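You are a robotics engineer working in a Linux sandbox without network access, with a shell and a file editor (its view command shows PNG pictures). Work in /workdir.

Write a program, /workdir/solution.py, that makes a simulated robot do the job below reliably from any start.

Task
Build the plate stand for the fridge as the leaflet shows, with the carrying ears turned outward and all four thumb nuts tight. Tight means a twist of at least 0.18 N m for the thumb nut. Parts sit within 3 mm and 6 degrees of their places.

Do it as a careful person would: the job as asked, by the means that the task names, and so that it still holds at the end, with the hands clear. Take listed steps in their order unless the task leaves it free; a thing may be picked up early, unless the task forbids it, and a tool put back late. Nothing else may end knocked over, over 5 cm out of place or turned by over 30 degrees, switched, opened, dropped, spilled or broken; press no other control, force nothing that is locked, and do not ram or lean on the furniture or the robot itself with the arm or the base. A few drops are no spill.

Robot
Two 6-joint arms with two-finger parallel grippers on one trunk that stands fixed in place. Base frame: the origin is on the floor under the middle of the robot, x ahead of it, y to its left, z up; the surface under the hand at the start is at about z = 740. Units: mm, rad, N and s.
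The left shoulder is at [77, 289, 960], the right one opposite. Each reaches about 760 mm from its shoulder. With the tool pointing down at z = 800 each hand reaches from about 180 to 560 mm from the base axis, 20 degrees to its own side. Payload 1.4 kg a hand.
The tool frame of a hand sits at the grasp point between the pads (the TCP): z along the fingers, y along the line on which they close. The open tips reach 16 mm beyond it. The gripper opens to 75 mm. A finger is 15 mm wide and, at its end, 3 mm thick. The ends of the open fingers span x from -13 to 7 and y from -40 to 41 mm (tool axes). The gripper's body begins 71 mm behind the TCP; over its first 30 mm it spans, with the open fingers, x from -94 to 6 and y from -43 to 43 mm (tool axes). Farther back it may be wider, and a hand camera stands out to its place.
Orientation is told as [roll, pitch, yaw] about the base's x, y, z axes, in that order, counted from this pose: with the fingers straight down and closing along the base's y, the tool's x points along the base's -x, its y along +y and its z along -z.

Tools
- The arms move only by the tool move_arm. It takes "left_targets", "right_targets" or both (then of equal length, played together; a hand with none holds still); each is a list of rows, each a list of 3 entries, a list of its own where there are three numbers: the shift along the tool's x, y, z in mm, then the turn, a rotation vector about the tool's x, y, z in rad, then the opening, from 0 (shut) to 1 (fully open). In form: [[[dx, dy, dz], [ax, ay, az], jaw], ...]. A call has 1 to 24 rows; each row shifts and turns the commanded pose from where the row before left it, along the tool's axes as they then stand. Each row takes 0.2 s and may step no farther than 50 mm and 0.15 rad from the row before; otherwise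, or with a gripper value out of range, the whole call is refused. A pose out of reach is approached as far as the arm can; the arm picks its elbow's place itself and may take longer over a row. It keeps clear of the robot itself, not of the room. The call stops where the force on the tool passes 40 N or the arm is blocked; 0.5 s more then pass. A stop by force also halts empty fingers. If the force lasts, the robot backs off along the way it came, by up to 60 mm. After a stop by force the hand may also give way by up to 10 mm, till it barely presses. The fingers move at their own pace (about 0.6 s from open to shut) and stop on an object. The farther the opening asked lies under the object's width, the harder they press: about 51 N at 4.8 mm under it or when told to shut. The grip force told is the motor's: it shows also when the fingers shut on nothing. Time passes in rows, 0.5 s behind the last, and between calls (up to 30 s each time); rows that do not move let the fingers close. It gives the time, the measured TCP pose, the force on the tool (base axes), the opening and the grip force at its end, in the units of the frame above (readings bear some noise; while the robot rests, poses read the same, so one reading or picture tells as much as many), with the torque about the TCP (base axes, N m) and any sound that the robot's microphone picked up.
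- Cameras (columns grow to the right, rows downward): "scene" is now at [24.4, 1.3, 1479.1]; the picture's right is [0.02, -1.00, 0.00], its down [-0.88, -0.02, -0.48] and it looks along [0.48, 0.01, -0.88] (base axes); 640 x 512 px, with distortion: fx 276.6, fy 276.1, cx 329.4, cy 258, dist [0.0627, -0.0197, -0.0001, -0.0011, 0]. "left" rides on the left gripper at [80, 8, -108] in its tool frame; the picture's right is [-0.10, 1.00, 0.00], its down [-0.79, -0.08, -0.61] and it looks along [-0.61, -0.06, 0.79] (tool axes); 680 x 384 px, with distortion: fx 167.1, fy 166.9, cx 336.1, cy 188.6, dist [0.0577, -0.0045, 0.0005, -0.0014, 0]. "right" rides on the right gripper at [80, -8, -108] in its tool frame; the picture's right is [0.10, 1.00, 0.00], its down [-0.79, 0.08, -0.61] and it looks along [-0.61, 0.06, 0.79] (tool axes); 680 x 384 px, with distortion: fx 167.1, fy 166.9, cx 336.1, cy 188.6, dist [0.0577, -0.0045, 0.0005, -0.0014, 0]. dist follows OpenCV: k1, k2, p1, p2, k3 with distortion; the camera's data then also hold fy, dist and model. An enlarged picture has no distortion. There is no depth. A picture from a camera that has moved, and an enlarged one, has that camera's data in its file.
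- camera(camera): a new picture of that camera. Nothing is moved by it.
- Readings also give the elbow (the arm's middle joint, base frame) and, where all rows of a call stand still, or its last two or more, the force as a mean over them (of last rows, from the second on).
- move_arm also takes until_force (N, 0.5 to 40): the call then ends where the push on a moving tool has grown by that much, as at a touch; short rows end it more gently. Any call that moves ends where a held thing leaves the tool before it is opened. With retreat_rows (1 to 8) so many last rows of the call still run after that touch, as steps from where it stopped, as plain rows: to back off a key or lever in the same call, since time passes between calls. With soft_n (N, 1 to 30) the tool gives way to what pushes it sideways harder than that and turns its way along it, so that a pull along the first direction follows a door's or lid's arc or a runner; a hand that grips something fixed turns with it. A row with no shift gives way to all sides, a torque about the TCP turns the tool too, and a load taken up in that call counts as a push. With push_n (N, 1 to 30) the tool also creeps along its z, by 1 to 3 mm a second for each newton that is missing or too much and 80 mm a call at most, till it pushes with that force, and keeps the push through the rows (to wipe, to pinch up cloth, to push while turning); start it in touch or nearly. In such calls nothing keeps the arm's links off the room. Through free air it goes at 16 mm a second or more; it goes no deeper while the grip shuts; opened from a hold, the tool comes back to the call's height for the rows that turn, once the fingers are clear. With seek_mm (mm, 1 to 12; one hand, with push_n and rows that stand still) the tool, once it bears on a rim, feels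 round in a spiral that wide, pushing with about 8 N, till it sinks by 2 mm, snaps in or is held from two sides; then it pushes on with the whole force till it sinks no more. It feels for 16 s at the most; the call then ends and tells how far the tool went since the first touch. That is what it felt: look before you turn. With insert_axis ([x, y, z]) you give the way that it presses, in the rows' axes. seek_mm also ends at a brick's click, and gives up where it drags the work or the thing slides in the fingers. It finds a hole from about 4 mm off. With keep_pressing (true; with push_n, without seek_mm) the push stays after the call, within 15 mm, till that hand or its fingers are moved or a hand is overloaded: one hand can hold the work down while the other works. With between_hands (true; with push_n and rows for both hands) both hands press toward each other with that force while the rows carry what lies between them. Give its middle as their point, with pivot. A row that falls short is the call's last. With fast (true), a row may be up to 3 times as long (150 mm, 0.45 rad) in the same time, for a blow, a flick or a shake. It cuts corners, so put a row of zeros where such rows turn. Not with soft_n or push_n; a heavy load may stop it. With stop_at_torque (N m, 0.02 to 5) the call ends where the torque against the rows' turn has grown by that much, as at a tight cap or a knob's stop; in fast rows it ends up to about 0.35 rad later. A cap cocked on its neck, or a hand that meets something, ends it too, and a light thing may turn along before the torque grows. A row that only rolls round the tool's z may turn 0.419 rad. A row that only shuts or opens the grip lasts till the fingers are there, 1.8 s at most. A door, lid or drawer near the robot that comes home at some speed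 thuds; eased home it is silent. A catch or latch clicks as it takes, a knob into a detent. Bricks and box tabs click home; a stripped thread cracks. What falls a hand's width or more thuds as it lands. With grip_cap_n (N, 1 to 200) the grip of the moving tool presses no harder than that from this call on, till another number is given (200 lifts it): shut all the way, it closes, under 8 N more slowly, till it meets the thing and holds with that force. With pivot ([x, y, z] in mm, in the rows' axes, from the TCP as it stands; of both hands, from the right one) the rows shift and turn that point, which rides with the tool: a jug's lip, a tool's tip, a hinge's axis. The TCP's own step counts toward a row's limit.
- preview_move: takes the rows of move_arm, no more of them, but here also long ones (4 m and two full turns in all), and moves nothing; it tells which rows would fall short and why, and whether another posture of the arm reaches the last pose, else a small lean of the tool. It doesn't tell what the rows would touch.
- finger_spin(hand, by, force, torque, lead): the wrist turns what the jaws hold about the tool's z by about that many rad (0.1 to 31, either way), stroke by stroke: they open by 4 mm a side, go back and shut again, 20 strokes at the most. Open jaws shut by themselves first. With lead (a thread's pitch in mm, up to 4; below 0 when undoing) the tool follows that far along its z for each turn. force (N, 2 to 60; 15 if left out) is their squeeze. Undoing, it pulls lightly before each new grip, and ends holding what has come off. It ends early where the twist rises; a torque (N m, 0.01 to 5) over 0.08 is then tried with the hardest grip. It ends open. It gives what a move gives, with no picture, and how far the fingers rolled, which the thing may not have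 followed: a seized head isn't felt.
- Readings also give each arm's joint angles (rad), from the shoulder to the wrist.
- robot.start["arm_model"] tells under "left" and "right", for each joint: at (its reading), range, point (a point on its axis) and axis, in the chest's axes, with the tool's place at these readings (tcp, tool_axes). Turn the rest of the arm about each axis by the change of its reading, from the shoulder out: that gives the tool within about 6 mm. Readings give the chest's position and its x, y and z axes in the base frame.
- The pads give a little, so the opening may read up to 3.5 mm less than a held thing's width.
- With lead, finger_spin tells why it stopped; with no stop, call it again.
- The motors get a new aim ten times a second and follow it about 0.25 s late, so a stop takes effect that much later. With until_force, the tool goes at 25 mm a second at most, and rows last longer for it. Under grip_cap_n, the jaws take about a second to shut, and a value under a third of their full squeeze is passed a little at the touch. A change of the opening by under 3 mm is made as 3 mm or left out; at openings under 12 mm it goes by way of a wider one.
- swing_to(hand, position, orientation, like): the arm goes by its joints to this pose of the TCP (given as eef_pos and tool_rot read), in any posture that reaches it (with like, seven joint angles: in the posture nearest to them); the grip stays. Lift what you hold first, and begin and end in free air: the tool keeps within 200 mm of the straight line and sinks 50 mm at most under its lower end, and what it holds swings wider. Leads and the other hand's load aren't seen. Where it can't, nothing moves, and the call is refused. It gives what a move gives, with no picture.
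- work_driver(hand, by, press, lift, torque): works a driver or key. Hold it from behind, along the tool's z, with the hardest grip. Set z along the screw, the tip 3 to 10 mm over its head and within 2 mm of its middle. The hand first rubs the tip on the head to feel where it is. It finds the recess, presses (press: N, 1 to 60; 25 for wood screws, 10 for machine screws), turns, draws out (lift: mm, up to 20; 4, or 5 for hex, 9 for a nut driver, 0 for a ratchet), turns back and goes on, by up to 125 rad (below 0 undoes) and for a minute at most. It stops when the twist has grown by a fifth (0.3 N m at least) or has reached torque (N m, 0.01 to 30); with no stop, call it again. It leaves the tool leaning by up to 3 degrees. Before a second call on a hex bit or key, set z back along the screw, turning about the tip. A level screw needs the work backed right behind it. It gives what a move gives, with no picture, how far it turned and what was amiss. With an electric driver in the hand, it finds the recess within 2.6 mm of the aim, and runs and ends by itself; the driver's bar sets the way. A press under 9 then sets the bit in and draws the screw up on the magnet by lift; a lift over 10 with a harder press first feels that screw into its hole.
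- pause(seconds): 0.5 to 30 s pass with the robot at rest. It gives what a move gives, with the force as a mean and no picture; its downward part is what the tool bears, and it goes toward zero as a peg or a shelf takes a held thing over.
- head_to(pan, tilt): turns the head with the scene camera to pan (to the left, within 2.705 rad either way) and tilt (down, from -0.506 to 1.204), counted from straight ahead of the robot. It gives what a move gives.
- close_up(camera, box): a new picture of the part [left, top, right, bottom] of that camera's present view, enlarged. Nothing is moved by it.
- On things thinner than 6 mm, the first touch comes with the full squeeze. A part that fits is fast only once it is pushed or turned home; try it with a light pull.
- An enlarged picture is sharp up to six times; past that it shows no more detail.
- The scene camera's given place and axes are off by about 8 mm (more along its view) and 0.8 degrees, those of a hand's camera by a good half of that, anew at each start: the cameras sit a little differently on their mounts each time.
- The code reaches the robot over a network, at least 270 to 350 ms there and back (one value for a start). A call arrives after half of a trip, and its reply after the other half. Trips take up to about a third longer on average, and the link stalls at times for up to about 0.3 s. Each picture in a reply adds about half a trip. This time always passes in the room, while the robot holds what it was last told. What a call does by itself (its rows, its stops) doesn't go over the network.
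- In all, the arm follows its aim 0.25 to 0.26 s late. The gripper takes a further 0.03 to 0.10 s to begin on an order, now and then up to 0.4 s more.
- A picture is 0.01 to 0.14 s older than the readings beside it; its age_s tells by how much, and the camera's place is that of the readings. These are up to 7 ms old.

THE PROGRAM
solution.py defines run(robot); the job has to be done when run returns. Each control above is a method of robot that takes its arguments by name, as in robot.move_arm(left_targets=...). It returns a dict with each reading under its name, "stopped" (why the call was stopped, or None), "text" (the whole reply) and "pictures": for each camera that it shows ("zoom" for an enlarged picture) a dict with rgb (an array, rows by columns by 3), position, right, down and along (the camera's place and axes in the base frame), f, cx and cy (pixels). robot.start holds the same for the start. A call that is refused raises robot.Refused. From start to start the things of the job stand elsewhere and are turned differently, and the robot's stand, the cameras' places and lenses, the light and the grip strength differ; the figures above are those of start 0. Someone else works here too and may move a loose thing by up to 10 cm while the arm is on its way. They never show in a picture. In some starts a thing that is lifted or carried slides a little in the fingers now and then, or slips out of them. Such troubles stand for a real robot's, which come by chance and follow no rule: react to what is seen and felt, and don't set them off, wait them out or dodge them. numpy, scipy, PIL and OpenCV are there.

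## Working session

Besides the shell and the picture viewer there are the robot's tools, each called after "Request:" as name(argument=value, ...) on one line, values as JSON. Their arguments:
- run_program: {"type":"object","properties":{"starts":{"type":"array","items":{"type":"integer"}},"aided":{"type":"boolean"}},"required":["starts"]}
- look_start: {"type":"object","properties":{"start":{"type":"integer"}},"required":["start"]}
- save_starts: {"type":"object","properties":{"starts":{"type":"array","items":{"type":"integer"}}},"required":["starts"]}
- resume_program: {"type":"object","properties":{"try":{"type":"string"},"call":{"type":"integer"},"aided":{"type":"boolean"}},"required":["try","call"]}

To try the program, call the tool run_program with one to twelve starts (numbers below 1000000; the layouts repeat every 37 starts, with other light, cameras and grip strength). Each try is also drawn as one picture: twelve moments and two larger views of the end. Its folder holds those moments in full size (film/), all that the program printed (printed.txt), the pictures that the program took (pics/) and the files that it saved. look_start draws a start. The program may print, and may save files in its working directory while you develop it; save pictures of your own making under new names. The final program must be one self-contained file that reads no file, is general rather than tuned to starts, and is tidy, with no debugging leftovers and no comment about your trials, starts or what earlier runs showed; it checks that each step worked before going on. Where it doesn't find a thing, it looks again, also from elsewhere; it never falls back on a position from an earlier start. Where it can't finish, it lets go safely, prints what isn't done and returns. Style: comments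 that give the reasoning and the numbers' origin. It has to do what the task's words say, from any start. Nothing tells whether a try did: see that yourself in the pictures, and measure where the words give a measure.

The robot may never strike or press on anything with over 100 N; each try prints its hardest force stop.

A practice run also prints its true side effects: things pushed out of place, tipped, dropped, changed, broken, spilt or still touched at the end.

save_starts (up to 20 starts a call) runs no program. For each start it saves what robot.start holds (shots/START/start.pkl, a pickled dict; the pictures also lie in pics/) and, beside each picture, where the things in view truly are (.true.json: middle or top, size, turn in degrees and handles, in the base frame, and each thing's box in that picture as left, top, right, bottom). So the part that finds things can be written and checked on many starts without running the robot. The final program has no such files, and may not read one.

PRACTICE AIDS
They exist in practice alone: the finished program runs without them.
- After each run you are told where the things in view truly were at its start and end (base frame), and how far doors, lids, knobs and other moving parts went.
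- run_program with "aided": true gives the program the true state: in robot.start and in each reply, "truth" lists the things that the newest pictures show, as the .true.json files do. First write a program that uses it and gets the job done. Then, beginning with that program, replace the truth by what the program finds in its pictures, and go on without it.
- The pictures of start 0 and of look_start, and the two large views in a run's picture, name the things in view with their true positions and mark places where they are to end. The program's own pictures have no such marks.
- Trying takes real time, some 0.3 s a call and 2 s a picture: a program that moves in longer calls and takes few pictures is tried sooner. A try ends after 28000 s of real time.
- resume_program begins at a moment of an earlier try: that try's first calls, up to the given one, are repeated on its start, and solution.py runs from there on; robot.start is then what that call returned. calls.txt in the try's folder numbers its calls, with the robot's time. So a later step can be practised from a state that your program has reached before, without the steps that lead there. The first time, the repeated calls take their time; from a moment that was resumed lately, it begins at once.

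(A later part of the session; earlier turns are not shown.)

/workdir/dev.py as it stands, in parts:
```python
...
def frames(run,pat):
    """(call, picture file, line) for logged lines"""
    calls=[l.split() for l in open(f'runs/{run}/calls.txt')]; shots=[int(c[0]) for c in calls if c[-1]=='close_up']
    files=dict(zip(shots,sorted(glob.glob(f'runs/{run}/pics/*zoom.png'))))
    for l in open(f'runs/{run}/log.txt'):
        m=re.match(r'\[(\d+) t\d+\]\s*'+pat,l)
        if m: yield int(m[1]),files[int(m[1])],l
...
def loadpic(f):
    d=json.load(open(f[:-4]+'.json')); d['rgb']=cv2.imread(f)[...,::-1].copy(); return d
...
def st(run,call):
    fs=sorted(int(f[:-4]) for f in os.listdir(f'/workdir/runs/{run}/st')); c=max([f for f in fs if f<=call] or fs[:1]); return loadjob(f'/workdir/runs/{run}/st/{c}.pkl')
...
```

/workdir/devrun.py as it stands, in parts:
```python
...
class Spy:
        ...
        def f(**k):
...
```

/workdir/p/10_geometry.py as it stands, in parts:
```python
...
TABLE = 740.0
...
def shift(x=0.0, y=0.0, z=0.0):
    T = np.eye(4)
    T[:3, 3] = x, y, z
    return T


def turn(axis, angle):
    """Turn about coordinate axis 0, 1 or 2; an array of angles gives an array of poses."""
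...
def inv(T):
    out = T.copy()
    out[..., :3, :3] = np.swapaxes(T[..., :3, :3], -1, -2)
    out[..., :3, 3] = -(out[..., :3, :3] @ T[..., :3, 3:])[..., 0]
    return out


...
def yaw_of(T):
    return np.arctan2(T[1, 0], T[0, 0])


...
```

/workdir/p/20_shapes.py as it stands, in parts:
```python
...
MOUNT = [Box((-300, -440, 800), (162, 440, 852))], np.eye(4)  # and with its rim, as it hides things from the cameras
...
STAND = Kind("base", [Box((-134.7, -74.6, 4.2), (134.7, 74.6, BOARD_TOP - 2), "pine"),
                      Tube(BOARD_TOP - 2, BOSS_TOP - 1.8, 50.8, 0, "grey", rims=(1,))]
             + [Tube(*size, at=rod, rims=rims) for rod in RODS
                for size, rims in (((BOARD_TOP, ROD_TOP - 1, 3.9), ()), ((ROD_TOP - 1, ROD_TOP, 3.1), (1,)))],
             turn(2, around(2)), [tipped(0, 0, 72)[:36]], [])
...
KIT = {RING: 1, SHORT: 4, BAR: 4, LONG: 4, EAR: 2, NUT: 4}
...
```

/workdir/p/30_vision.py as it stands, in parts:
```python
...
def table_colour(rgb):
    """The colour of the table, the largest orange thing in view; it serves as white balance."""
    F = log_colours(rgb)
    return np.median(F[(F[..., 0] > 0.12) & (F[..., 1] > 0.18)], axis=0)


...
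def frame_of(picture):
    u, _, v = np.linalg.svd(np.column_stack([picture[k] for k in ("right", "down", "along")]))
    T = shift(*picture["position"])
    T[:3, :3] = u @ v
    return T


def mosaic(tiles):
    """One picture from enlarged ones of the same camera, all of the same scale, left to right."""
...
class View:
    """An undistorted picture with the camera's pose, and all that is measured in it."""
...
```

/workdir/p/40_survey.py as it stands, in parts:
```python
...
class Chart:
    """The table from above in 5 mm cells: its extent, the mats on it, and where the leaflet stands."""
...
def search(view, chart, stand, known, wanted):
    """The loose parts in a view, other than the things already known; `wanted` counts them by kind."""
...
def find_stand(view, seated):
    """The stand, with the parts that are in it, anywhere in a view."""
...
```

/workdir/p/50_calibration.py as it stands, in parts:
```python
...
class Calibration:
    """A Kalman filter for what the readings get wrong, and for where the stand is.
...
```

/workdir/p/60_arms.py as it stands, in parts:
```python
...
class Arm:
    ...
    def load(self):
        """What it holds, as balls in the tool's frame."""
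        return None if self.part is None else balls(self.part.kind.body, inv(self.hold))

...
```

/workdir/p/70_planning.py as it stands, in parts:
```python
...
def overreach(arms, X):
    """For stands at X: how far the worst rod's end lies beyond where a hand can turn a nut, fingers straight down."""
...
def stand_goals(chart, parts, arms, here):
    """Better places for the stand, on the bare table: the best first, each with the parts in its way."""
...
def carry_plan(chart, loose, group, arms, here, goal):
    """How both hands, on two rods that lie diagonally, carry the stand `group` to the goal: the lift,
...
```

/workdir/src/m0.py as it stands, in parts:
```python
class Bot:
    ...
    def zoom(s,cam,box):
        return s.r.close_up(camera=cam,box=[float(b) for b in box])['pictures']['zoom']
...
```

```bash
cd /workdir && cat > t_goal.py <<'EOF'
from dev import *
seen={}
for r in sorted(glob.glob('runs/0*_start*')):
    fs=sorted(glob.glob(r+'/pics/*zoom.png'))
    if len(fs)>=3 and os.path.exists(r+'/frames.pkl') and 'resume' not in r:
        ds=[json.load(open(f[:-4]+'.json')) for f in fs[:3]]
        if all(d['position'][2]>1400 for d in ds) and ds[0]['cx']>ds[1]['cx']>ds[2]['cx']: seen[int(re.search(r'start(\d+)',r)[1])%37]=r
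if sys.argv[1]=='0': print('missing',set(range(37))-set(seen))
job=st('031_start26',0)
for k in (0,1): job.cal.x[Calibration.ARM[job.arms[k].side]:][:18]=0
for lay,run in sorted(seen.items())[int(sys.argv[1])::2]:
    P=mosaic([loadpic(f) for f in sorted(glob.glob(f'{run}/pics/*zoom.png'))[:3]]); white=table_colour(P['rgb'])
    v=View(P,frame_of(P),white,[MOUNT]); B=find_stand(v,[]).X; L=shift(*B[:2,3],TABLE)@turn(2,yaw_of(B)); v=View(P,L@inv(B)@frame_of(P),white,[MOUNT]); here=L
    th=[(STAND.body,L)]; chart=Chart(v,th); parts=search(v,chart,L,th,KIT); chart=Chart(v,th+[p.thing for p in parts])
    pickle.dump((chart.__dict__,L,[(p.kind.name,p.X,p.good) for p in parts]),open(f'lay/{lay}.pkl','wb'))
    o=overreach(job.arms,here); msg=''
    if o>8:
        msg='NO PLAN'
        for n,(goal,bl) in enumerate(itertools.islice(stand_goals(chart,parts,job.arms,here),30)):
            plan=carry_plan(chart,[p.thing for p in parts if p not in bl],[(STAND.body,np.eye(4))],job.arms,here,goal)
            if plan: msg=f'{n} {goal[:2,3]} {int(np.degrees(yaw_of(goal)))} over {int(overreach(job.arms,goal))} {[p.kind.name for p in bl]} lift {plan[0]}'; break
    print(lay,run[5:],len(parts),chart.sides,here[:2,3].round(),int(np.degrees(yaw_of(here))),'over %.0f'%o,msg,flush=True)
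EOF
mkdir -p lay; export OMP_NUM_THREADS=1; python t_goal.py 0 > a0.txt 2>&1 & python t_goal.py 1 > a1.txt 2>&1; wait; cat a0.txt a1.txt | sort -n; cat t_flow.py
```

```text
0 018_start37 19 [-620.  575.] [399. -29.] 90 over 38 0 [310. -40.] 90 over -31 [] lift 18
missing {16, 15}
1 018_start38 19 [-675.  525.] [441. -82.] 15 over 168 0 [330. -40.] -84 over -26 ['ear'] lift 18
2 030_start39 19 [-475.  720.] [436. 109.] 12 over 145 0 [310. 100.] 82 over -6 [] lift 18
3 018_start40 19 [-625.  570.] [454. -19.] 154 over 188 0 [310. -50.] 94 over -34 [] lift 18
4 018_start41 19 [-675.  525.] [461. -47.] 154 over 182 0 [310. -50.] 94 over -33 [] lift 18
5 030_start42 19 [-635.  565.] [364. -32.] 173 over 123 0 [320. -30.] 93 over -36 [] lift 18
6 018_start43 19 [-485.  710.] [443. 110.] 64 over 88 0 [350. 110.] 64 over -2 [] lift 18
7 030_start44 19 [-670.  525.] [499. -52.] 167 over 226 0 [340. -70.] 97 over -4 [] lift 18
8 018_start45 19 [-540.  660.] [416.  35.] 3 over 164 0 [320.  30.] -96 over -43 [] lift 100
9 030_start46 19 [-635.  560.] [420. -46.] 92 over 60 0 [310. -40.] 92 over -35 [] lift 18
10 018_start47 19 [-615.  580.] [415. -41.] 16 over 144 0 [320. -20.] -83 over -40 [] lift 18
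11 030_start48 19 [-480.  715.] [339. 104.] 14 over 58 0 [310.  90.] 84 over -10 [] lift 18
12 017_start12 19 [-525.  670.] [435.  53.] 3 over 175 0 [310.  50.] -86 over -17 ['ear'] lift 100
13 030_start50 19 [-530.  670.] [452.  55.] 163 over 172 0 [340.  60.] 83 over -9 ['ear'] lift 18
14 030_start51 18 [-620.  580.] [406. -50.] 23 over 141 0 [310. -50.] 93 over -32 [] lift 18
17 030_start54 19 [-530.  665.] [428.  67.] 169 over 165 0 [330.  50.] 79 over -30 [] lift 18
18 017_start18 19 [-525.  675.] [408.  85.] 133 over 138 0 [330.  70.] 73 over -29 [] lift 18
19 030_start56 19 [-470.  725.] [334. 120.] 3 over 54 0 [330. 110.] 73 over -2 [] lift 18
20 024_start20 18 [-575.  620.] [469.  21.] 111 over 145 0 [320.  10.] 91 over -36 [] lift 18
21 031_start95 18 [-585.  610.] [398.  18.] 88 over 29 0 [310. -10.] 88 over -44 [] lift 18
22 030_start59 19 [-485.  715.] [363. 101.] 3 over 88 0 [330. 100.] 73 over -9 [] lift 18
23 030_start60 19 [-570.  625.] [396.  21.] 87 over 25 0 [340.  10.] 87 over -26 [] lift 18
24 026_start24 19 [-630.  570.] [365. -60.] 5 over 115 0 [310. -10.] -94 over -38 [] lift 18
25 028_start62 19 [-535.  660.] [489.  95.] 19 over 195 0 [340.  50.] 79 over -23 [] lift 18
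26 031_start26 19 [-530.  665.] [458.  77.] 102 over 141 0 [310.  70.] 82 over -27 [] lift 18
27 031_start27 19 [-585.  610.] [371. -11.] 85 over 15 0 [320.  10.] 85 over -40 [] lift 18
28 031_start28 19 [-535.  660.] [435.  62.] 91 over 89 0 [310.  30.] 91 over -33 [] lift 18
29 031_start29 19 [-530.  670.] [373.  74.] 149 over 106 0 [330.  60.] 79 over -25 [] lift 18
30 031_start30 19 [-520.  675.] [417.  75.] 157 over 137 0 [310.  70.] 87 over -17 [] lift 18
31 031_start31 19 [-580.  615.] [418.  35.] 97 over 74 0 [310.  30.] 87 over -42 [] lift 18
32 031_start32 19 [-580.  615.] [503.  28.] 91 over 134 0 [330. -20.] 91 over -28 [] lift 45
33 031_start33 19 [-485.  710.] [440.  96.] -1 over 160 0 [350. 100.] 68 over -3 [] lift 18
34 031_start34 19 [-575.  625.] [467.  35.] 141 over 207 0 [350.  40.] 81 over -16 [] lift 18
35 031_start35 19 [-540.  655.] [404.  43.] 0 over 152 0 [320.  30.] -90 over -29 [] lift 18
36 031_start36 19 [-545.  655.] [377.  71.] 43 over 71 0 [320.  60.] 83 over -24 [] lift 18
# the planner alone, with an ideal robot and ideal eyes
exec(open('/workdir/t_plan.py').read().split("if __name__")[0])
class IdealRig(Rig):
    def __init__(s):
        st=pickle.load(open('shots/0/start.pkl','rb')); s.state=dict(st); s.lenses=st['pictures']; s.rows=0
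        s.cal=Calibration({side: inv(read_pose(st, side)) @ frame_of(st['pictures'][side]) for side in SIDES}, None)
        s.arms=[Arm(s,side) for side in SIDES]
    def setq(s,arm,q):
        T=forward(arm.sign,q); s.state[arm.side+'_eef_pos']=T[:3,3]; s.state[arm.side+'_tool_rot']=Rotation.from_matrix((T@DOWN)[:3,:3]).as_euler('xyz'); s.state[arm.side+'_joint angles']=np.insert(q,2,0); arm.aim=q
    def follow(s,paths,free=0,**k):
        for arm,p in paths.items():
            assert np.isfinite(p).all(); s.setq(arm,p[-1]); s.rows+=len(p)+5
    def get_in_step(s,arm): pass
    def look(s,*a): pass
    def set_jaws(s,o,*a):
        for arm,v in o.items(): arm.jaw=v; s.state[arm.side+'_opening']=max(v,8)
    def call(s,*a,**k): return {'text':'twist'}
def find_in_air(view,kind,X,others):
    f=Fit(X); f.good=1; return f
class IdealJob(Job):
    def __init__(s,n):
        s.rig=IdealRig(); s.cal,s.arms=s.rig.cal,s.rig.arms; B,s.parts,s.chart=load(n); s.cal.move_stand(B); s.seated=[]; s.ghosts=[]; s.homes={}; s.started=None; s.failed=[]; s.surveyed=True; s.searched=[]; s.txt=''
    def survey(s):
        s.surveyed=True
        for a in s.arms: s.park(a)
    def see_stand(s,arm,view=None,also=()): return s.cal.stand()
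    def height_in_stand(s,*a,**k): return 0
    def look_closer(s,k,t): s.txt+=' look'
    def hunt(s,k): return False
    def tighten(s,arm,X,at,start): s.txt+="[%.1f]"%start; return 1,at
    def see_nut(s,arm,X): return s.cal.stand()@shift(*s.started[:3,3])@inv(shift(*put(inv(s.cal.stand()),X[:3,3])))@inv(s.cal.stand())@X
    def hand_over(s,*a): s.txt+=' HO'; super().hand_over(*a); arm=s.rig.other(a[0]); s.txt+='(%d,%d,%d)'%tuple(arm.pose[:3,3])
    def see_part(s,*a): pass
    def see_hold(s,*a): pass
    def check_hold(s,*a): pass
    def calibrate(s,arm): s.txt+=' vp%d'%len(viewpoints(s.room(),arm,put(s.cal.stand(),(0,0,80)),340)[0])
    def pick(s,arm,part,onward):
        X=part.X; super().pick(arm,part,onward); s.txt+=' %s%s%d'%(part.kind.name[:2],arm.side[0].upper(),np.degrees(tilt_of(arm.hold@DOWN)))+('l' if angle_between(arm.grip.pose,arm.grip.held)>.01 else '')+('x%d'%put(arm.hold,(0,0,9))[0] if part.kind is BAR else '')
    def put_down(s,*a): super().put_down(*a); s.txt+='>(%d,%d,%d)'%tuple(s.parts[-1].X[:3,3])
    def seat(s,arm,plan): super().seat(arm,plan); s.txt+='v%d'%plan['drop'] if plan['drop'] else ''
for n in map(int,sys.argv[1:]):
    j=IdealJob(n); t0=time.time(); j.begin()
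    for a in j.arms: j.calibrate(a)
    for kind,places in STEPS:
        places=list(places)
        for _ in range(12):
            places=j.open_places(kind,places)
            if not places: break
            try: j.advance(kind,places)
            except Trouble as t:
                j.txt+=f' !!{t} {[(p.centre.round(),int(np.degrees(tilt_of(p.X)))) for p in j.parts if p.kind is kind]}'.replace('array',''); j.seated+=[(kind,Y) for Y in places]; j.parts=[p for p in j.parts if p.kind is not kind or kind is BAR]
                for a in j.arms: a.part=None; a.jaw=30; j.rig.setq(a,a.solve(park_pose(a)))
                break
    print(n,'t%d rows%d'%(time.time()-t0,j.rig.rows),j.txt,flush=True)
```

```bash
cd /workdir; ls; wc -l p/*.py; cat build.sh; cat ed.py; cat L.sh
```

```text
L.sh
__pycache__
a0.txt
a1.txt
build.sh
bundle.py
data.py
dev.py
devrun.py
e1.py
ear.sh
ed.py
exp1.py
exp2.py
exp3.py
exp4.py
exp5.py
exp6.py
exp7.py
kin.py
lay
mat_new0.pkl
mat_new1.pkl
mat_old0.pkl
mat_old1.pkl
mk_sv.py
mont.py
nuts.sh
o.png
o2.png
p
p_bak1
p_bak2
p_bak3
p_bak4
p_bak5
p_bak6
p_bak7
p_bak8
pics
runs
shots
solution.py
src
start0
surveys.pkl
sv.sh
t_25.py
t_25b.py
t_28.py
t_a.py
t_bar.py
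t_base.py
t_base2.py
t_base3.py
t_bundle.py
t_c27.py
t_cal.py
t_cal2.py
t_chart.py
t_col.py
t_col2.py
t_dims.py
t_e2.py
t_e68.py
t_ear.py
t_ear2.py
t_err.py
t_fa.py
t_far.py
t_far2.py
t_far3.py
t_fing.py
t_fing2.py
t_first.py
t_flow.py
t_fr.py
t_goal.py
t_grip.py
t_h13.py
t_h21.py
t_hold0.py
t_load.py
t_maps.py
t_mat.py
t_mat2.py
t_n14.py
t_n7.py
t_n8.py
t_nd.py
t_nd2.py
t_nd3.py
t_nd4.py
t_np.py
t_nut2.py
t_nutcol.py
t_nuts.py
t_nutview.py
t_pitch.py
t_pl.py
t_pl2.py
t_plan.py
t_prev.py
t_prev2.py
t_prev3.py
t_prev4.py
t_prev5.py
t_prev6.py
t_s17.py
t_s18.py
t_sh2.py
t_sh3.py
t_sh4.py
t_sh5.py
t_shove.py
t_sl2.py
t_sleeve.py
t_smoke.py
t_st23.py
t_st24.py
t_stand.py
t_survey.py
t_sv2.py
t_sv3.py
t_tilt.py
t_v21.py
t_wh.py
tab.py
tmp
   142 p/10_geometry.py
   276 p/20_shapes.py
   274 p/30_vision.py
   281 p/40_survey.py
   124 p/50_calibration.py
   241 p/60_arms.py
   621 p/70_planning.py
   886 p/80_job.py
  2845 total
#!/bin/sh
cd /workdir; cat p/[1-9]*.py "$@" > ${OUT:-solution.py}
def sub(f,a,b,n=1):
    import glob
    f=glob.glob(f'/workdir/p/{f}*.py')[0] if f[0].isdigit() else f
    s=open(f).read(); assert s.count(a)>=1,(f,a); assert n==0 or s.count(a)==n,(f,a,s.count(a)); open(f,'w').write(s.replace(a,b))
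#!/bin/sh
# compact log: L.sh run_dir [pattern]
grep -E "${2:-PICK|part |hold |feel|holes off|SEATED|TROUBLE|TEXT|REFUSED|RECOVER|PUT_DOWN|SET_ASIDE|HUNT|HAND_OVER|END}" runs/$1/log.txt | sed -E 's/np.float(32|64)//g; s/array//g; s/ +/ /g; s/\[ /[/g' | cut -c1-${W:-190}
```

```bash
cd /workdir; cat p/80_job.py
```

```text
# --------------------------------------------------------------------------------------- job

PITCH = 1.25  # of the rods' M8 thread
RUN_DOWN = 38.5  # from the thread's start, a nut needs six turns to get to its ear (rad)
TIGHT = 0.18  # as the task asks (N m)
TWIST_DOUBT = 0.1  # by how much friction and noise can make a twist read too high
NUT_OPEN = 38.0  # the jaws' opening between strokes
OFF_NUT = 24.0  # raised by this much from a nut, the fingertips are 1 cm over the rod's end
STRIKE = 0.3  # what a sighting loses in sureness for each closer look that doesn't bear it out
BY_PLATE = PLATE.hi[0] + 72  # nearer than this, the mounting plate may hide a part from the head and from a hand that takes it
HOVER = 5.0  # a part is lined up this far over the rod's end
STAND_POINTS = np.array([(1.12 * x, 1.65 * y, 0) for x, y in RODS] + [(x, y, ROD_TOP) for x, y in RODS])


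def park_pose(arm):
    """Up and to the side, out of the head camera's view of the table."""
    return shift(330, 400 * arm.sign, 1170) @ turn(2, 0.3 * arm.sign) @ turn(1, -1.1) @ DOWN


class Job:
    def __init__(self, robot):
        self.rig = Rig(robot)
        self.cal, self.arms = self.rig.cal, self.rig.arms
        self.chart = None
        self.parts = []  # the loose ones
        self.seated = []  # (kind, pose in the stand's frame)
        self.lined_up = None  # (arm, kind, place) while a part is over its rods
        self.started, self.to_turn = None, 0.0  # the place of a nut that isn't tight yet, and how far it has to go
        self.failed = []  # where a tool was to take a part or to put it in, when that came to nothing
        self.ghosts = []  # where a part seemed to be, but wasn't on a closer look
        self.homes = {}  # for each kind, round what point its parts lay at first
        self.searched = []  # the places at which a hand's camera has looked for missing parts
        self.surveyed = False  # whether nothing has been taken away since the head camera's last look

    # ---- what is where

    @property
    def group(self):
        return [(STAND.body, np.eye(4))] + [(kind.body, Y) for kind, Y in self.seated]

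    @property
    def wanted(self):
        """How many parts of each kind must lie about."""
        gone = [kind for kind, _ in self.seated] + [arm.part.kind for arm in self.arms if arm.part]
        return {kind: count - gone.count(kind) for kind, count in KIT.items()}

    def stand_things(self):
        return [(body, self.cal.stand() @ Y) for body, Y in self.group]

    def loose(self, without=None):
        return [part.thing for part in self.parts if part is not without]

    def room(self, arm=None, without=None):
        other = arm and self.rig.other(arm)
        things = self.stand_things() + self.loose(without) + (self.in_hand(other) if arm else [])
        return Room(self.chart, things, other, failed=self.failed)

    def in_hand(self, arm):
        return [(arm.part.kind.body, arm.pose @ inv(arm.hold))] if arm.part else []

    def take_in_stand(self, name, q, view, fit):
        if not self.cal.saw_stand(name, q, view.camera, fit):
            self.cal.move_stand(fit.X)
            self.cal.saw_stand(name, q, view.camera, fit)

    def survey(self):
        """Parks the arms and finds the stand and the loose parts with the head camera."""
        for arm in self.arms:
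            self.park(arm)
        picture = self.rig.overview()
        view = self.rig.scene_view(picture)
        fit = view.fit(self.group, self.cal.stand(), LEVEL, others=self.loose()) if self.chart else None
        if fit is None or fit.good < SURE:
            fit = max(filter(None, (fit, find_stand(view, self.group[1:]))), key=lambda f: f.good)
            if fit.good < LIKELY:
                raise Trouble("the base isn't to be seen")
            self.cal.move_stand(fit.X)
        self.take_in_stand("scene", None, view, fit)
        view = self.rig.scene_view(picture)
        self.chart = Chart(view, self.stand_things() + self.loose())
        more = {kind: count + (count > 0) * sum(g.kind is kind for g in self.ghosts) for kind, count in self.wanted.items()}
        found = search(view, self.chart, self.cal.stand(), self.stand_things(), more)
        for part in found:
            part.good -= STRIKE * sum(map(part.is_near, self.ghosts))
        # What a hand's camera has seen is known better.
        close = [part for part in self.parts if part.close]
        found = [part for part in found if not any(map(part.is_near, close))]
        missed = [part for part in self.parts if not any(map(part.is_near, close + found))]
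        for part in missed:
            # One that no longer shows is doubtful, unless the stand hides it now.
            if view.hidden(put(part.X, part.kind.corners), self.stand_things(), 3).mean() < 0.3:
                part.good = min(part.good, LIKELY) - 0.02
        self.keep(close + found + missed)
        self.chart, self.surveyed = Chart(view, self.stand_things() + self.loose()), True

    def keep(self, parts):
        """Takes the surest so many of each kind for the loose parts."""
        parts = sorted((p for p in parts if p.good > DOUBTFUL), key=lambda p: (not p.close, -p.good))
        self.parts = [part for kind, count in self.wanted.items() for part in [p for p in parts if p.kind is kind][:count]]
        for kind in {part.kind for part in self.parts} - self.homes.keys():
            self.homes[kind] = np.median([p.centre for p in self.parts if p.kind is kind], axis=0)

    def outlooks(self, target, distances):
        """All (arm, tool pose, camera's place) from which a hand's camera has a point in view."""
        room = self.room()
        return [(arm, T, put(T, self.cal.mounts[arm.side][:3, 3]))
                for arm in self.arms for distance in distances for T in viewpoints(room, arm, target, distance)[1]]

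    def look_closer(self, kind, target):
        """Finds the parts of a kind round a point anew, with a hand's camera from as nearly above as it can get."""
        square = np.array([(x, y, 0) for x in (-1, 0, 1) for y in (-1, 0, 1)])
        screens = self.stand_things() + [p.thing for p in self.parts if norm(p.centre - target) > 20]

        def cost(option):
            arm, T, eye = option
            return np.arccos(unit(eye - target)[2]) + norm(eye - target) / 400 + angle_between(T, park_pose(arm)) / 8 \
                + 3 * np.mean(hidden(eye, target + 15 * square, screens, 3) | hidden(eye, target + 50 * square, [MOUNT], 3))

        options = self.outlooks(target, (220, 300, 400))
        if not options:
            return
        arm, T, _ = min(options, key=cost)
        self.go(arm, T, FULL)
        view = self.rig.look(arm, target + 110 * square, 200)
        for part in (p for p in self.parts if p.kind is kind):
            corners, others = put(part.X, kind.corners), [MOUNT, *self.stand_things(), *self.loose(part)]
            if np.mean(view.inside(view.pixels(corners)) & ~view.hidden(corners, others + view.screens, 3)) > 0.6:
                X, good = find_again(view, part, others, thorough=True)
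                if good > SEEN:
                    part.X, part.good, part.close = X, max(good, part.good), True
                elif not part.close:
                    part.good -= STRIKE
                    self.ghosts.append(part)
        known = [p for p in self.parts if p.kind is not kind or p.close or p.good > SURE]
        lacking = self.wanted[kind] - sum(p.kind is kind for p in known)
        found = search(view, self.chart, self.cal.stand(), self.stand_things() + [p.thing for p in known], {kind: lacking})
        found = [Part(kind, p.X, p.good, close=True) for p in found if p.good > SEEN and not any(map(p.is_near, known))]
        self.keep(found + [p for p in self.parts if not any(map(p.is_near, found))])

    def is_unchecked(self, part):
        return not part.close and not any(norm(part.centre - place) < 20 for place in self.searched)

    def check(self, part):
        self.searched.append(part.centre)
        self.look_closer(part.kind, part.centre)

    def hunt(self, kind):
        """Looks closer at the table, piece by piece, till a part of a kind shows that way. False if none does.

        First come the place where such parts lay, and what the stand and the mounting plate hide from the head.
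        """
        targets = np.array([(x, y, TABLE) for x in (200, 345, 495, 660) for y in np.arange(-480, 481, 160)])
        home = self.homes.get(kind, self.cal.stand()[:3, 3])
        likely = np.array([self.cal.stand()[:3, 3] + (120, 0, 0), home, (170, home[1], TABLE)])
        known = [part for part in self.parts if part.close]
        for target in targets[norm(targets[:, None] - likely, axis=2).min(1).argsort()]:
            if not any(norm(target - place) < 5 for place in self.searched):
                self.searched.append(target)
                self.look_closer(kind, target)
                if any(part.close and part not in known for part in self.parts):
                    return True
        return False

    def take_stock(self):
        """Finds what the head camera doesn't show well, and frees what lies by the mounting plate, before the stand comes near."""
        for kind, count in self.wanted.items():
            for part in [p for p in self.parts if p.kind is kind and (p.good < LIKELY or p.centre[0] < BY_PLATE)]:
                if part in self.parts and not part.close:
                    self.look_closer(kind, part.centre)
            while sum(p.kind is kind and p.good >= LIKELY for p in self.parts) < count and self.hunt(kind):
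                pass
            self.searched = []
        for _ in range(3):
            caught = [p for p in self.parts if p.close and p.centre[0] < BY_PLATE and not can_take(Room(self.chart, []), self.arms, p)]
            if not any(map(self.shove, caught)):
                break

    def see_stand(self, arm, view=None, also=()):
        """The stand's pose as a hand's camera sees it now."""
        view = view or self.rig.look(arm, put(self.cal.stand(), STAND_POINTS))
        others = [*also, *self.in_hand(arm), *hand_at(self.rig.other(arm).pose, self.rig.other(arm).opening)]
        fit = find_stand_again(view, self.group[1:], self.cal.stand(), others)
        if fit.good < LIKELY:
            raise Trouble("the base isn't where it was")
        # The parts in it have play, so the last word goes to its board and rods, if enough of them shows.
        whole = fit.X
        others += [(body, whole @ Y) for body, Y in self.group[1:]]
        fit = view.fit(self.group[:1], whole, (3, 3, 3, 0.01, 0.01, 0.01), others=others, widths=(3, 2, 2))
        if fit.count < 30:
            return whole
        self.take_in_stand(arm.side, arm.read, view, fit)
        moved = self.cal.camera(arm.side, arm.read) @ inv(view.camera)
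        fit = view.fit(self.group[:1], fit.X, (1, 1, 1, 0.002, 0.002, 0.002), inv(moved) @ self.cal.stand(), others=others, widths=(2, 2))
        view.move(moved)
        return moved @ fit.X

    def see_part(self, arm, part):
        """Finds a loose part, and those next to it, anew in a hand's camera."""
        reach = part.centre + np.clip(0.7 * part.kind.size, 30, 45) * np.vstack([np.eye(3), -np.eye(3)])
        view = self.rig.look(arm, np.vstack([put(part.X, part.kind.corners), reach]), 120)
        near = [p for p in self.parts if p is not part and norm(p.centre - part.centre) < 70]
        for p in near:
            X, good = find_again(view, p, [MOUNT, *self.stand_things(), *self.loose(p)], thorough=False)
            if good > SURE:
                p.X, p.close = X, False
        others = self.stand_things() + self.loose(part)
        X, good = find_again(view, part, [MOUNT, *others], thorough=True)
        if good < SEEN:
            # It may lie farther off than that looks.
            for found in search(view, self.chart, self.cal.stand(), others, {part.kind: 1}):
                if found.good > good and not any(found.is_near(p) for p in self.parts if p is not part):
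                    X, good = found.X, found.good
        if good < (SEEN if part.kind is NUT else LIKELY):
            self.parts.remove(part)
            self.ghosts.append(part)
            raise Trouble(f"the {part.kind.name} isn't where it was")
        part.X, part.close = X, True

    def see_hold(self, arm):
        """Measures how a part sits in the fingers."""
        self.check_hold(arm)
        kind, tool = arm.part.kind, arm.pose
        view = self.rig.look(arm, put(tool @ inv(arm.hold), kind.corners), 130)
        fit = find_held(view, kind, tool, arm.hold)
        if kind is NUT and 0 < fit.good < SURE:
            # How a nut is tilted is easy to mistake while it lies on the table.
            other, grip = max(((find_held(view, kind, tool, grip.held), grip) for grip in kind.grips), key=lambda o: o[0].explained)
            if other.good > max(fit.good + 0.2, SURE):
                arm.grip, arm.hold = grip, inv(other.X) @ tool
                raise Trouble("the nut sits otherwise than it was meant to")
        arm.hold = inv(fit.X) @ tool
        return fit

    def holds(self, arm, askew=0.0):
        # The pads give, so a held thing may read up to 3.5 mm thin.
        return -4.5 < arm.opening - arm.grip.width < 3 + askew

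    def check_hold(self, arm, askew=0.0):
        if not self.holds(arm, askew):
            name, arm.part = arm.part.kind.name, None
            raise Trouble(f"the {name} isn't in the hand as it should be")

    # ---- moves

    def go(self, arm, T, opening=None):
        """Takes a hand to T by a free way, once the other one is out of the way."""
        other = self.rig.other(arm)
        if other.jaw > 0 or other.part:
            self.park(other)
        self.travel(arm, T, opening)

    def travel(self, arm, T, opening=None):
        self.rig.get_in_step(arm)
        if opening is not None:
            arm.jaw = min(opening, FULL)
        goal = arm.solve(T)
        postures = None if np.isnan(goal).any() else self.room(arm).route(arm, goal)
        if postures is None:
            raise Trouble(f"the {arm.side} hand has no free way")
        arm.way_out = None
        self.rig.follow({arm: arm.sweep(postures)}, free=True)
        arm.way_out = T

    def park(self, arm):
        if norm((arm.pose - park_pose(arm))[:3, 3]) > 40:
            self.travel(arm, park_pose(arm))

    def straight(self, arm, T, step=15.0, free=False):
        self.rig.follow({arm: arm.line(T, step)}, free)

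    def approach(self, arm, T):
        """Goes straight to T in two moves; the first shows how the joints lag on this way."""
        near = T.copy()
        near[:3, 3] += 0.45 * (arm.pose - T)[:3, 3]
        self.straight(arm, near, free=True)
        self.straight(arm, T, 10)
        miss = (T - arm.pose)[:3, 3]
        if 3.5 < norm(miss) < 12:
            # Stretched far out, the joints have more friction than was learnt.
            self.straight(arm, shift(*miss) @ T, 4)
< truncated lines 281-589 >
...sin(k)])
            poses.append(shift(*aside) @ X @ turn(2, 0.7 * swing * size * np.sin(1.5 * k)))
        path = arm.solve(np.array(poses) @ arm.hold)
        if np.isnan(path).any():
            raise Trouble(f"the {arm.side} hand's way is out of reach")
        self.rig.follow({arm: path})

    def seat(self, arm, plan):
        """Lines the held part up over its rods, lowers it and lets go."""
        kind, planned = arm.part.kind, self.cal.stand()
        Y = inv(planned) @ plan["part"]
        top = BOSS_TOP if kind is RING else ROD_TOP
        entry = top - Y[2, 3]
        self.go(arm, shift(z=plan["clear"]) @ plan["part"] @ arm.hold)
        self.lined_up, amend = (arm, kind, Y), np.zeros(3)
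        self.see_hold(arm)
        stand = self.see_stand(arm)
        if norm(put(stand, STAND_POINTS) - put(planned, STAND_POINTS), axis=1).max() > 12:
            raise Trouble("the base has been moved")

        def over(height):
            return stand @ shift(*amend) @ shift(z=height) @ Y @ arm.hold

        for radius in (1.2, 2.0, 3.0, 2.0, 3.0):
            self.straight(arm, over(entry + HOVER), 12, free=True)
            stand = self.see_stand(arm)
            arm.way_out = over(plan["clear"])
            # The arm gives about 1 mm for each newton, so 6 mm too deep is a light touch.
            self.feel_down(arm, over(entry - (10 if kind is NUT else 6)) @ inv(arm.hold), radius)
            if kind is not NUT:
                self.straight(arm, over(max(entry - 12, -2)), 4)
            self.cal.move_stand(self.cal.stand(), 1)
            self.see_hold(arm)
            stand = self.see_stand(arm)
            holes = put(inv(stand) @ arm.pose @ inv(arm.hold), kind.holes)
            # A hole that is lower than the rod's end, and not beside the rod, is on it.
            near = norm((holes - put(Y, kind.holes))[:, :2], axis=1).max() < 6
            if near and holes[:, 2].max() - amend[2] < top - {RING: 2.5, NUT: 3.5}.get(kind, 6):
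                break
            if near and kind in (SHORT, LONG, NUT):
                # It bears on the rod's end. That tells its distance from the camera better than its size does.
                ray = holes[0] - (inv(stand) @ self.cal.camera(arm.side, arm.read))[:3, 3]
                amend = ray * np.clip(holes[0, 2] - top, -2, 5) / min(ray[2], -0.6 * norm(ray))
            self.straight(arm, over(entry + HOVER + 8), 8)
            self.see_hold(arm)
        else:
            raise Trouble(f"the {kind.name} doesn't go on")
        if kind is NUT:
            self.has_seated(kind, Y)
            arm.part = None
            return self.screw(arm, arm.pose @ inv(arm.hold))
        self.lower(arm, plan, over(0), Y)

    def lower(self, arm, plan, home, Y):
        """Takes a part that is on its rods down to its place Y, where the tool is at `home`, and lets go."""
        part, hold, height = arm.part, arm.hold, np.inf
        before = plan["before"] @ inv(plan["tool"]) @ shift(z=plan["drop"]) @ home
        for attempt in range(3):
            if attempt:
                # It hangs on its rods: the hand goes back to it the way it left.
                self.parts.append(Part(part.kind, self.cal.stand() @ shift(z=height) @ Y))
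                try:
                    self.go(arm, before, arm.grip.width + 9)
                finally:
                    self.parts.pop()
                self.approach(arm, shift(z=max(height, plan["drop"])) @ home)
                self.rig.set_jaws({arm: 0})
                self.has_taken(arm, part, arm.grip.as_held(hold), arm.pose)
            # A sleeve's chamfer leads it over the rod's shoulder; a flat part has to feel its way.
            for radius in (1.2, 2.0, 3.0) * (len(part.kind.holes) > 1 or attempt > 0):
                T = shift(z=max(plan["drop"] - 3, min(SHOULDER - Y[2, 3], height) - 6)) @ home
                self.feel_down(arm, T @ inv(arm.hold), radius)
                if (arm.pose - T)[2, 3] < 4.5:
                    break
            self.straight(arm, shift(z=plan["drop"] - 1) @ home, 10)
            self.let_go(arm, before)
            height = self.height_in_stand(arm, part.kind, Y)
            if height is None:
                raise Trouble(f"the {part.kind.name} isn't in its place")
            # The camera tells a height to 2.5 mm.
            if height < 2.5 + attempt:
                return self.has_seated(part.kind, Y)
        raise Trouble(f"the {part.kind.name} is stuck on its way down")

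    def has_seated(self, kind, Y):
        self.seated.append((kind, Y))
        self.lined_up, self.searched = None, []
        if kind is NUT:
            self.started, self.to_turn = Y, RUN_DOWN

    def see_seat(self, arm, kind, Y):
        """How high over its place a hand's camera shows a part from where it is; None if it isn't there."""
        X = self.see_stand(arm, also=[(kind.body, self.cal.stand() @ Y)]) @ Y
        view = self.rig.look(arm, put(X, kind.corners), 130)
        # It may also have caught on the boss or on the rod's shoulder.
        for caught in (0, (BOSS_TOP if kind is RING else SHOULDER) - Y[2, 3]):
            fit = view.fit([(kind.body, np.eye(4))], shift(z=caught) @ X, (1, 1, 3, 0.01, 0.01, 0.01),
                           others=self.stand_things(), widths=(8, 6, 4, 3, 2, 2))
            # Besides its play on the rod, a part seems up to 4 mm off along the line of sight.
            off = kind.centre(fit.X) - kind.centre(X)
            if fit.count > 40 and fit.good > (SURE if caught else LIKELY) and norm(off[:2]) < 5.5 and off[2] > -5:
                return off[2]
        return None

    def height_in_stand(self, arm, kind, Y, look_here=True):
        """Looks for a part at its place; if it doesn't show, then also from the three sides that show most of it."""
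        self.cal.move_stand(self.cal.stand(), 1)
        height = self.see_seat(arm, kind, Y) if look_here else None
        if height is not None:
            return height
        X, things = self.cal.stand() @ Y, self.stand_things()
        self.parts.append(Part(kind, X))
        try:
            lookers, poses, eyes = zip(*self.outlooks(kind.centre(X), (220, 280, 340)))
            eyes = np.array(eyes)
            shown = np.array([np.mean(~hidden(eye, put(X, kind.corners), things, -0.5)) for eye in eyes])
            # From straight above, a part's height doesn't show. Near by and with the same hand is best.
            shown -= 0.5 * unit(eyes - kind.centre(X))[:, 2] ** 4 + norm(eyes - kind.centre(X), axis=1) / 1000
            shown -= [0.1 * (looker is not arm) for looker in lookers]
            for _ in range(3):
                k = shown.argmax()
                self.go(lookers[k], poses[k], FULL)
                height = self.see_seat(lookers[k], kind, Y)
                if height is not None:
                    break
                shown -= ramp(norm(eyes - eyes[k], axis=1), 200, 0)
            return height
        finally:
            self.parts.pop()

    # ---- nuts

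    def see_nut(self, arm, X):
        """The nut between the fingers anew; it stays upright and turned as X is."""
        view = self.rig.look(arm, put(X, NUT.corners), 130)
        fit = find_held(view, NUT, arm.pose, inv(X) @ arm.pose)
        if fit.good < LIKELY or abs(arm.opening - NUT.grips[0].width) > 4.5:
            raise Trouble("the fingers have lost the nut")
        return shift(*(NUT.centre(fit.X) - NUT.centre(X))) @ X

    def turn_nut(self, arm, X, at, start, end, squeeze):
        """Goes back from an angle to the start with open jaws, grips the nut at X, and turns it clockwise to the end."""
        path, jaws = [], []
        if start != at:
            back = rolling(arm, X, at, start, 0.42)
            path, jaws = [arm.q, *back, back[-1], back[-1]], [NUT_OPEN] * (len(back) + 2)
        # Leading it down by half a millimetre more for each rad makes the thread catch.
        forth = rolling(arm, X, start, end, 0.33, (PITCH / (2 * np.pi) + 0.5) * (end - start))
        self.rig.follow({arm: np.vstack([*path, forth])}, jaws=jaws + [0], fast=True, grip_cap_n=squeeze)

    def tighten(self, arm, X, at, start):
        """Turns on with the full grip in small steps; tells the greatest twist, and the angle reached.

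        On a tight nut the pads slip at 0.1 to 0.6 N m, by where they are on its twelve flats,
        so the steps go on for a good flat. Each adds 0.15 N m at most.
        """
        most = 0.0
        for _ in range(13):
            self.turn_nut(arm, X, at, start, start + 0.05, 200)
            at = start = start + 0.05
            most = max(most, arm.torque - TWIST_DOUBT)
            if most > 1.5 * TIGHT:
                break
        return most, at

    def screw(self, arm, X):
        """Runs the nut at X, which the fingers are on, down its rod and tightens it."""
        X = upright(X)
        arm.way_out = shift(z=OFF_NUT) @ X @ NUT.grips[0].held
        (first, last), at, start = stroke(arm, X), 0.0, 0.0
        for _ in range(6):
            while self.to_turn > 0:
                # So light a grip just slips when the nut gets home.
                self.turn_nut(arm, X, at, start, last, 10)
                self.to_turn -= last - start
                X, at, start = self.see_nut(arm, X), last, first
            most, at = self.tighten(arm, X, at, max(first, (first + last) / 2 - 0.35))
            height = (inv(self.see_stand(arm) @ self.started) @ X)[2, 3]
            if most > TIGHT:
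                break
            self.to_turn, start = max(4.0, (height - 2) * 2 * np.pi / PITCH), first
        self.rig.set_jaws({arm: NUT_OPEN})
        arm.way_out = shift(z=OFF_NUT) @ arm.pose
        self.straight(arm, arm.way_out, 12)
        # The camera tells a nut's height to 2.5 mm.
        if most < TIGHT or height > 4:
            raise Trouble("a nut doesn't get tight on its ear")
        self.started, self.searched = None, []
        print(f"A thumb nut is tight, with a twist of {most:.2f} N m or more.")

    def screw_anew(self):
        """Takes hold of the nut that has been started, if it is still on its rod, and goes on with it."""
        Y, grip = self.started, NUT.grips[0]
        rest = [(kind, place) for kind, place in self.seated if place is not Y]
        things = [(STAND.body, self.cal.stand())] + [(kind.body, self.cal.stand() @ place) for kind, place in rest]
        ways = {arm: fits(Room(self.chart, things + self.loose()), arm, NUT, self.cal.stand(), Y, [grip]) for arm in self.arms}
        arm = min(ways, key=lambda arm: ways[arm].cost[0])
        if np.isinf(ways[arm].cost[0]):
            raise Trouble("no hand gets at a nut that isn't tight")
        X = ways[arm][0]["part"]
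        self.go(arm, shift(z=OFF_NUT + 6) @ X @ grip.held, NUT_OPEN)
        X = shift(z=3) @ self.see_stand(arm) @ inv(self.cal.stand()) @ X
        fit = find_in_air(self.rig.look(arm, put(X, NUT.corners), 130), NUT, X, [])
        if fit.good < SEEN:
            self.seated, self.started = rest, None
            raise Trouble("a nut has come off its rod")
        X = shift(*(NUT.centre(fit.X) - NUT.centre(X))) @ X
        self.approach(arm, X @ grip.held)
        self.rig.set_jaws({arm: 0}, 10)
        self.screw(arm, X)

    # ---- the whole

    def open_places(self, kind, places):
        """Those of a step's places that are still empty."""
        return [place for place in places
                if not any(k is kind and norm(kind.centre(Y) - kind.centre(place)) < 5 for k, Y in self.seated)]

    def back_out(self):
        """Takes the hands straight out of whatever they are in; only a well held part comes along."""
        for arm in self.arms:
            if arm.part and not self.holds(arm):
                arm.part = None
            if not arm.part and arm.jaw == 0:
                self.rig.set_jaws({arm: max(arm.opening, arm.grip.width if arm.grip else 0) + 10})
            if arm.way_out is not None and apart(arm.way_out, arm.pose) > 10:
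                T, arm.way_out = arm.way_out, None
                self.straight(arm, T, 10)

    def recover(self):
        """After a step has gone wrong: looks at the table anew and empties the hands."""
        self.back_out()
        self.survey()
        for arm in self.arms:
            if arm.part:
                self.lined_up = None
                self.empty(arm)
        if self.lined_up:
            # A part that has slipped out over its rod may have slid into its place.
            (arm, kind, Y), self.lined_up = self.lined_up, None
            height = 0.0 if kind is NUT else self.height_in_stand(arm, kind, Y, look_here=False)
            if height is not None and height < 4:
                self.has_seated(kind, Y)
                self.survey()
            elif height is not None:
                # It hangs at the rod's end, from where it can be lifted off like any loose part.
                self.keep([Part(kind, shift(z=height) @ self.cal.stand() @ Y, close=True), *self.parts])

    def persist(self, step, *arguments):
        """Does a step, anew after each setback."""
        for attempt in range(10):
            try:
                if attempt:
                    self.recover()
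                return step(*arguments)
            except SETBACKS as setback:
                last = setback
        raise last

    def assemble(self):
        for kind, places in STEPS:
            if self.open_places(kind, places) and kind in (RING, BAR, NUT):
                self.persist(self.survey)
            # Enough for each part to need two stops, a search and its way cleared.
            for _ in range(8 * len(places) + 20):
                if not self.open_places(kind, places) and self.started is None:
                    break
                self.persist(self.advance, kind, places)
            else:
                raise Trouble(f"the {kind.name} gets no nearer to its place")

    def build(self):
        try:
            self.persist(self.begin)
            self.persist(self.survey)
            for arm in self.arms:
                self.persist(self.calibrate, arm)
            self.persist(self.take_stock)
            self.assemble()
            self.persist(self.survey)
        except SETBACKS as setback:
            self.give_up(setback)
        else:
            print("The plate stand is built, and its four thumb nuts are tight.")

    def give_up(self, setback):
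        """Puts down what is held, takes the hands away, and tells what is left to do."""
        self.lined_up = None
        for step in (self.recover, self.back_out, *(functools.partial(self.park, arm) for arm in self.arms)):
            with contextlib.suppress(*SETBACKS):
                step()
        left = [f"{len(self.open_places(*step))} x {step[0].name}" for step in STEPS if self.open_places(*step)]
        print(f"Not finished, as {setback}. Still to fit: {', '.join(left) or 'nothing'}.",
              "One nut isn't tight." * (self.started is not None))


def run(robot):
    Job(robot).build()
```

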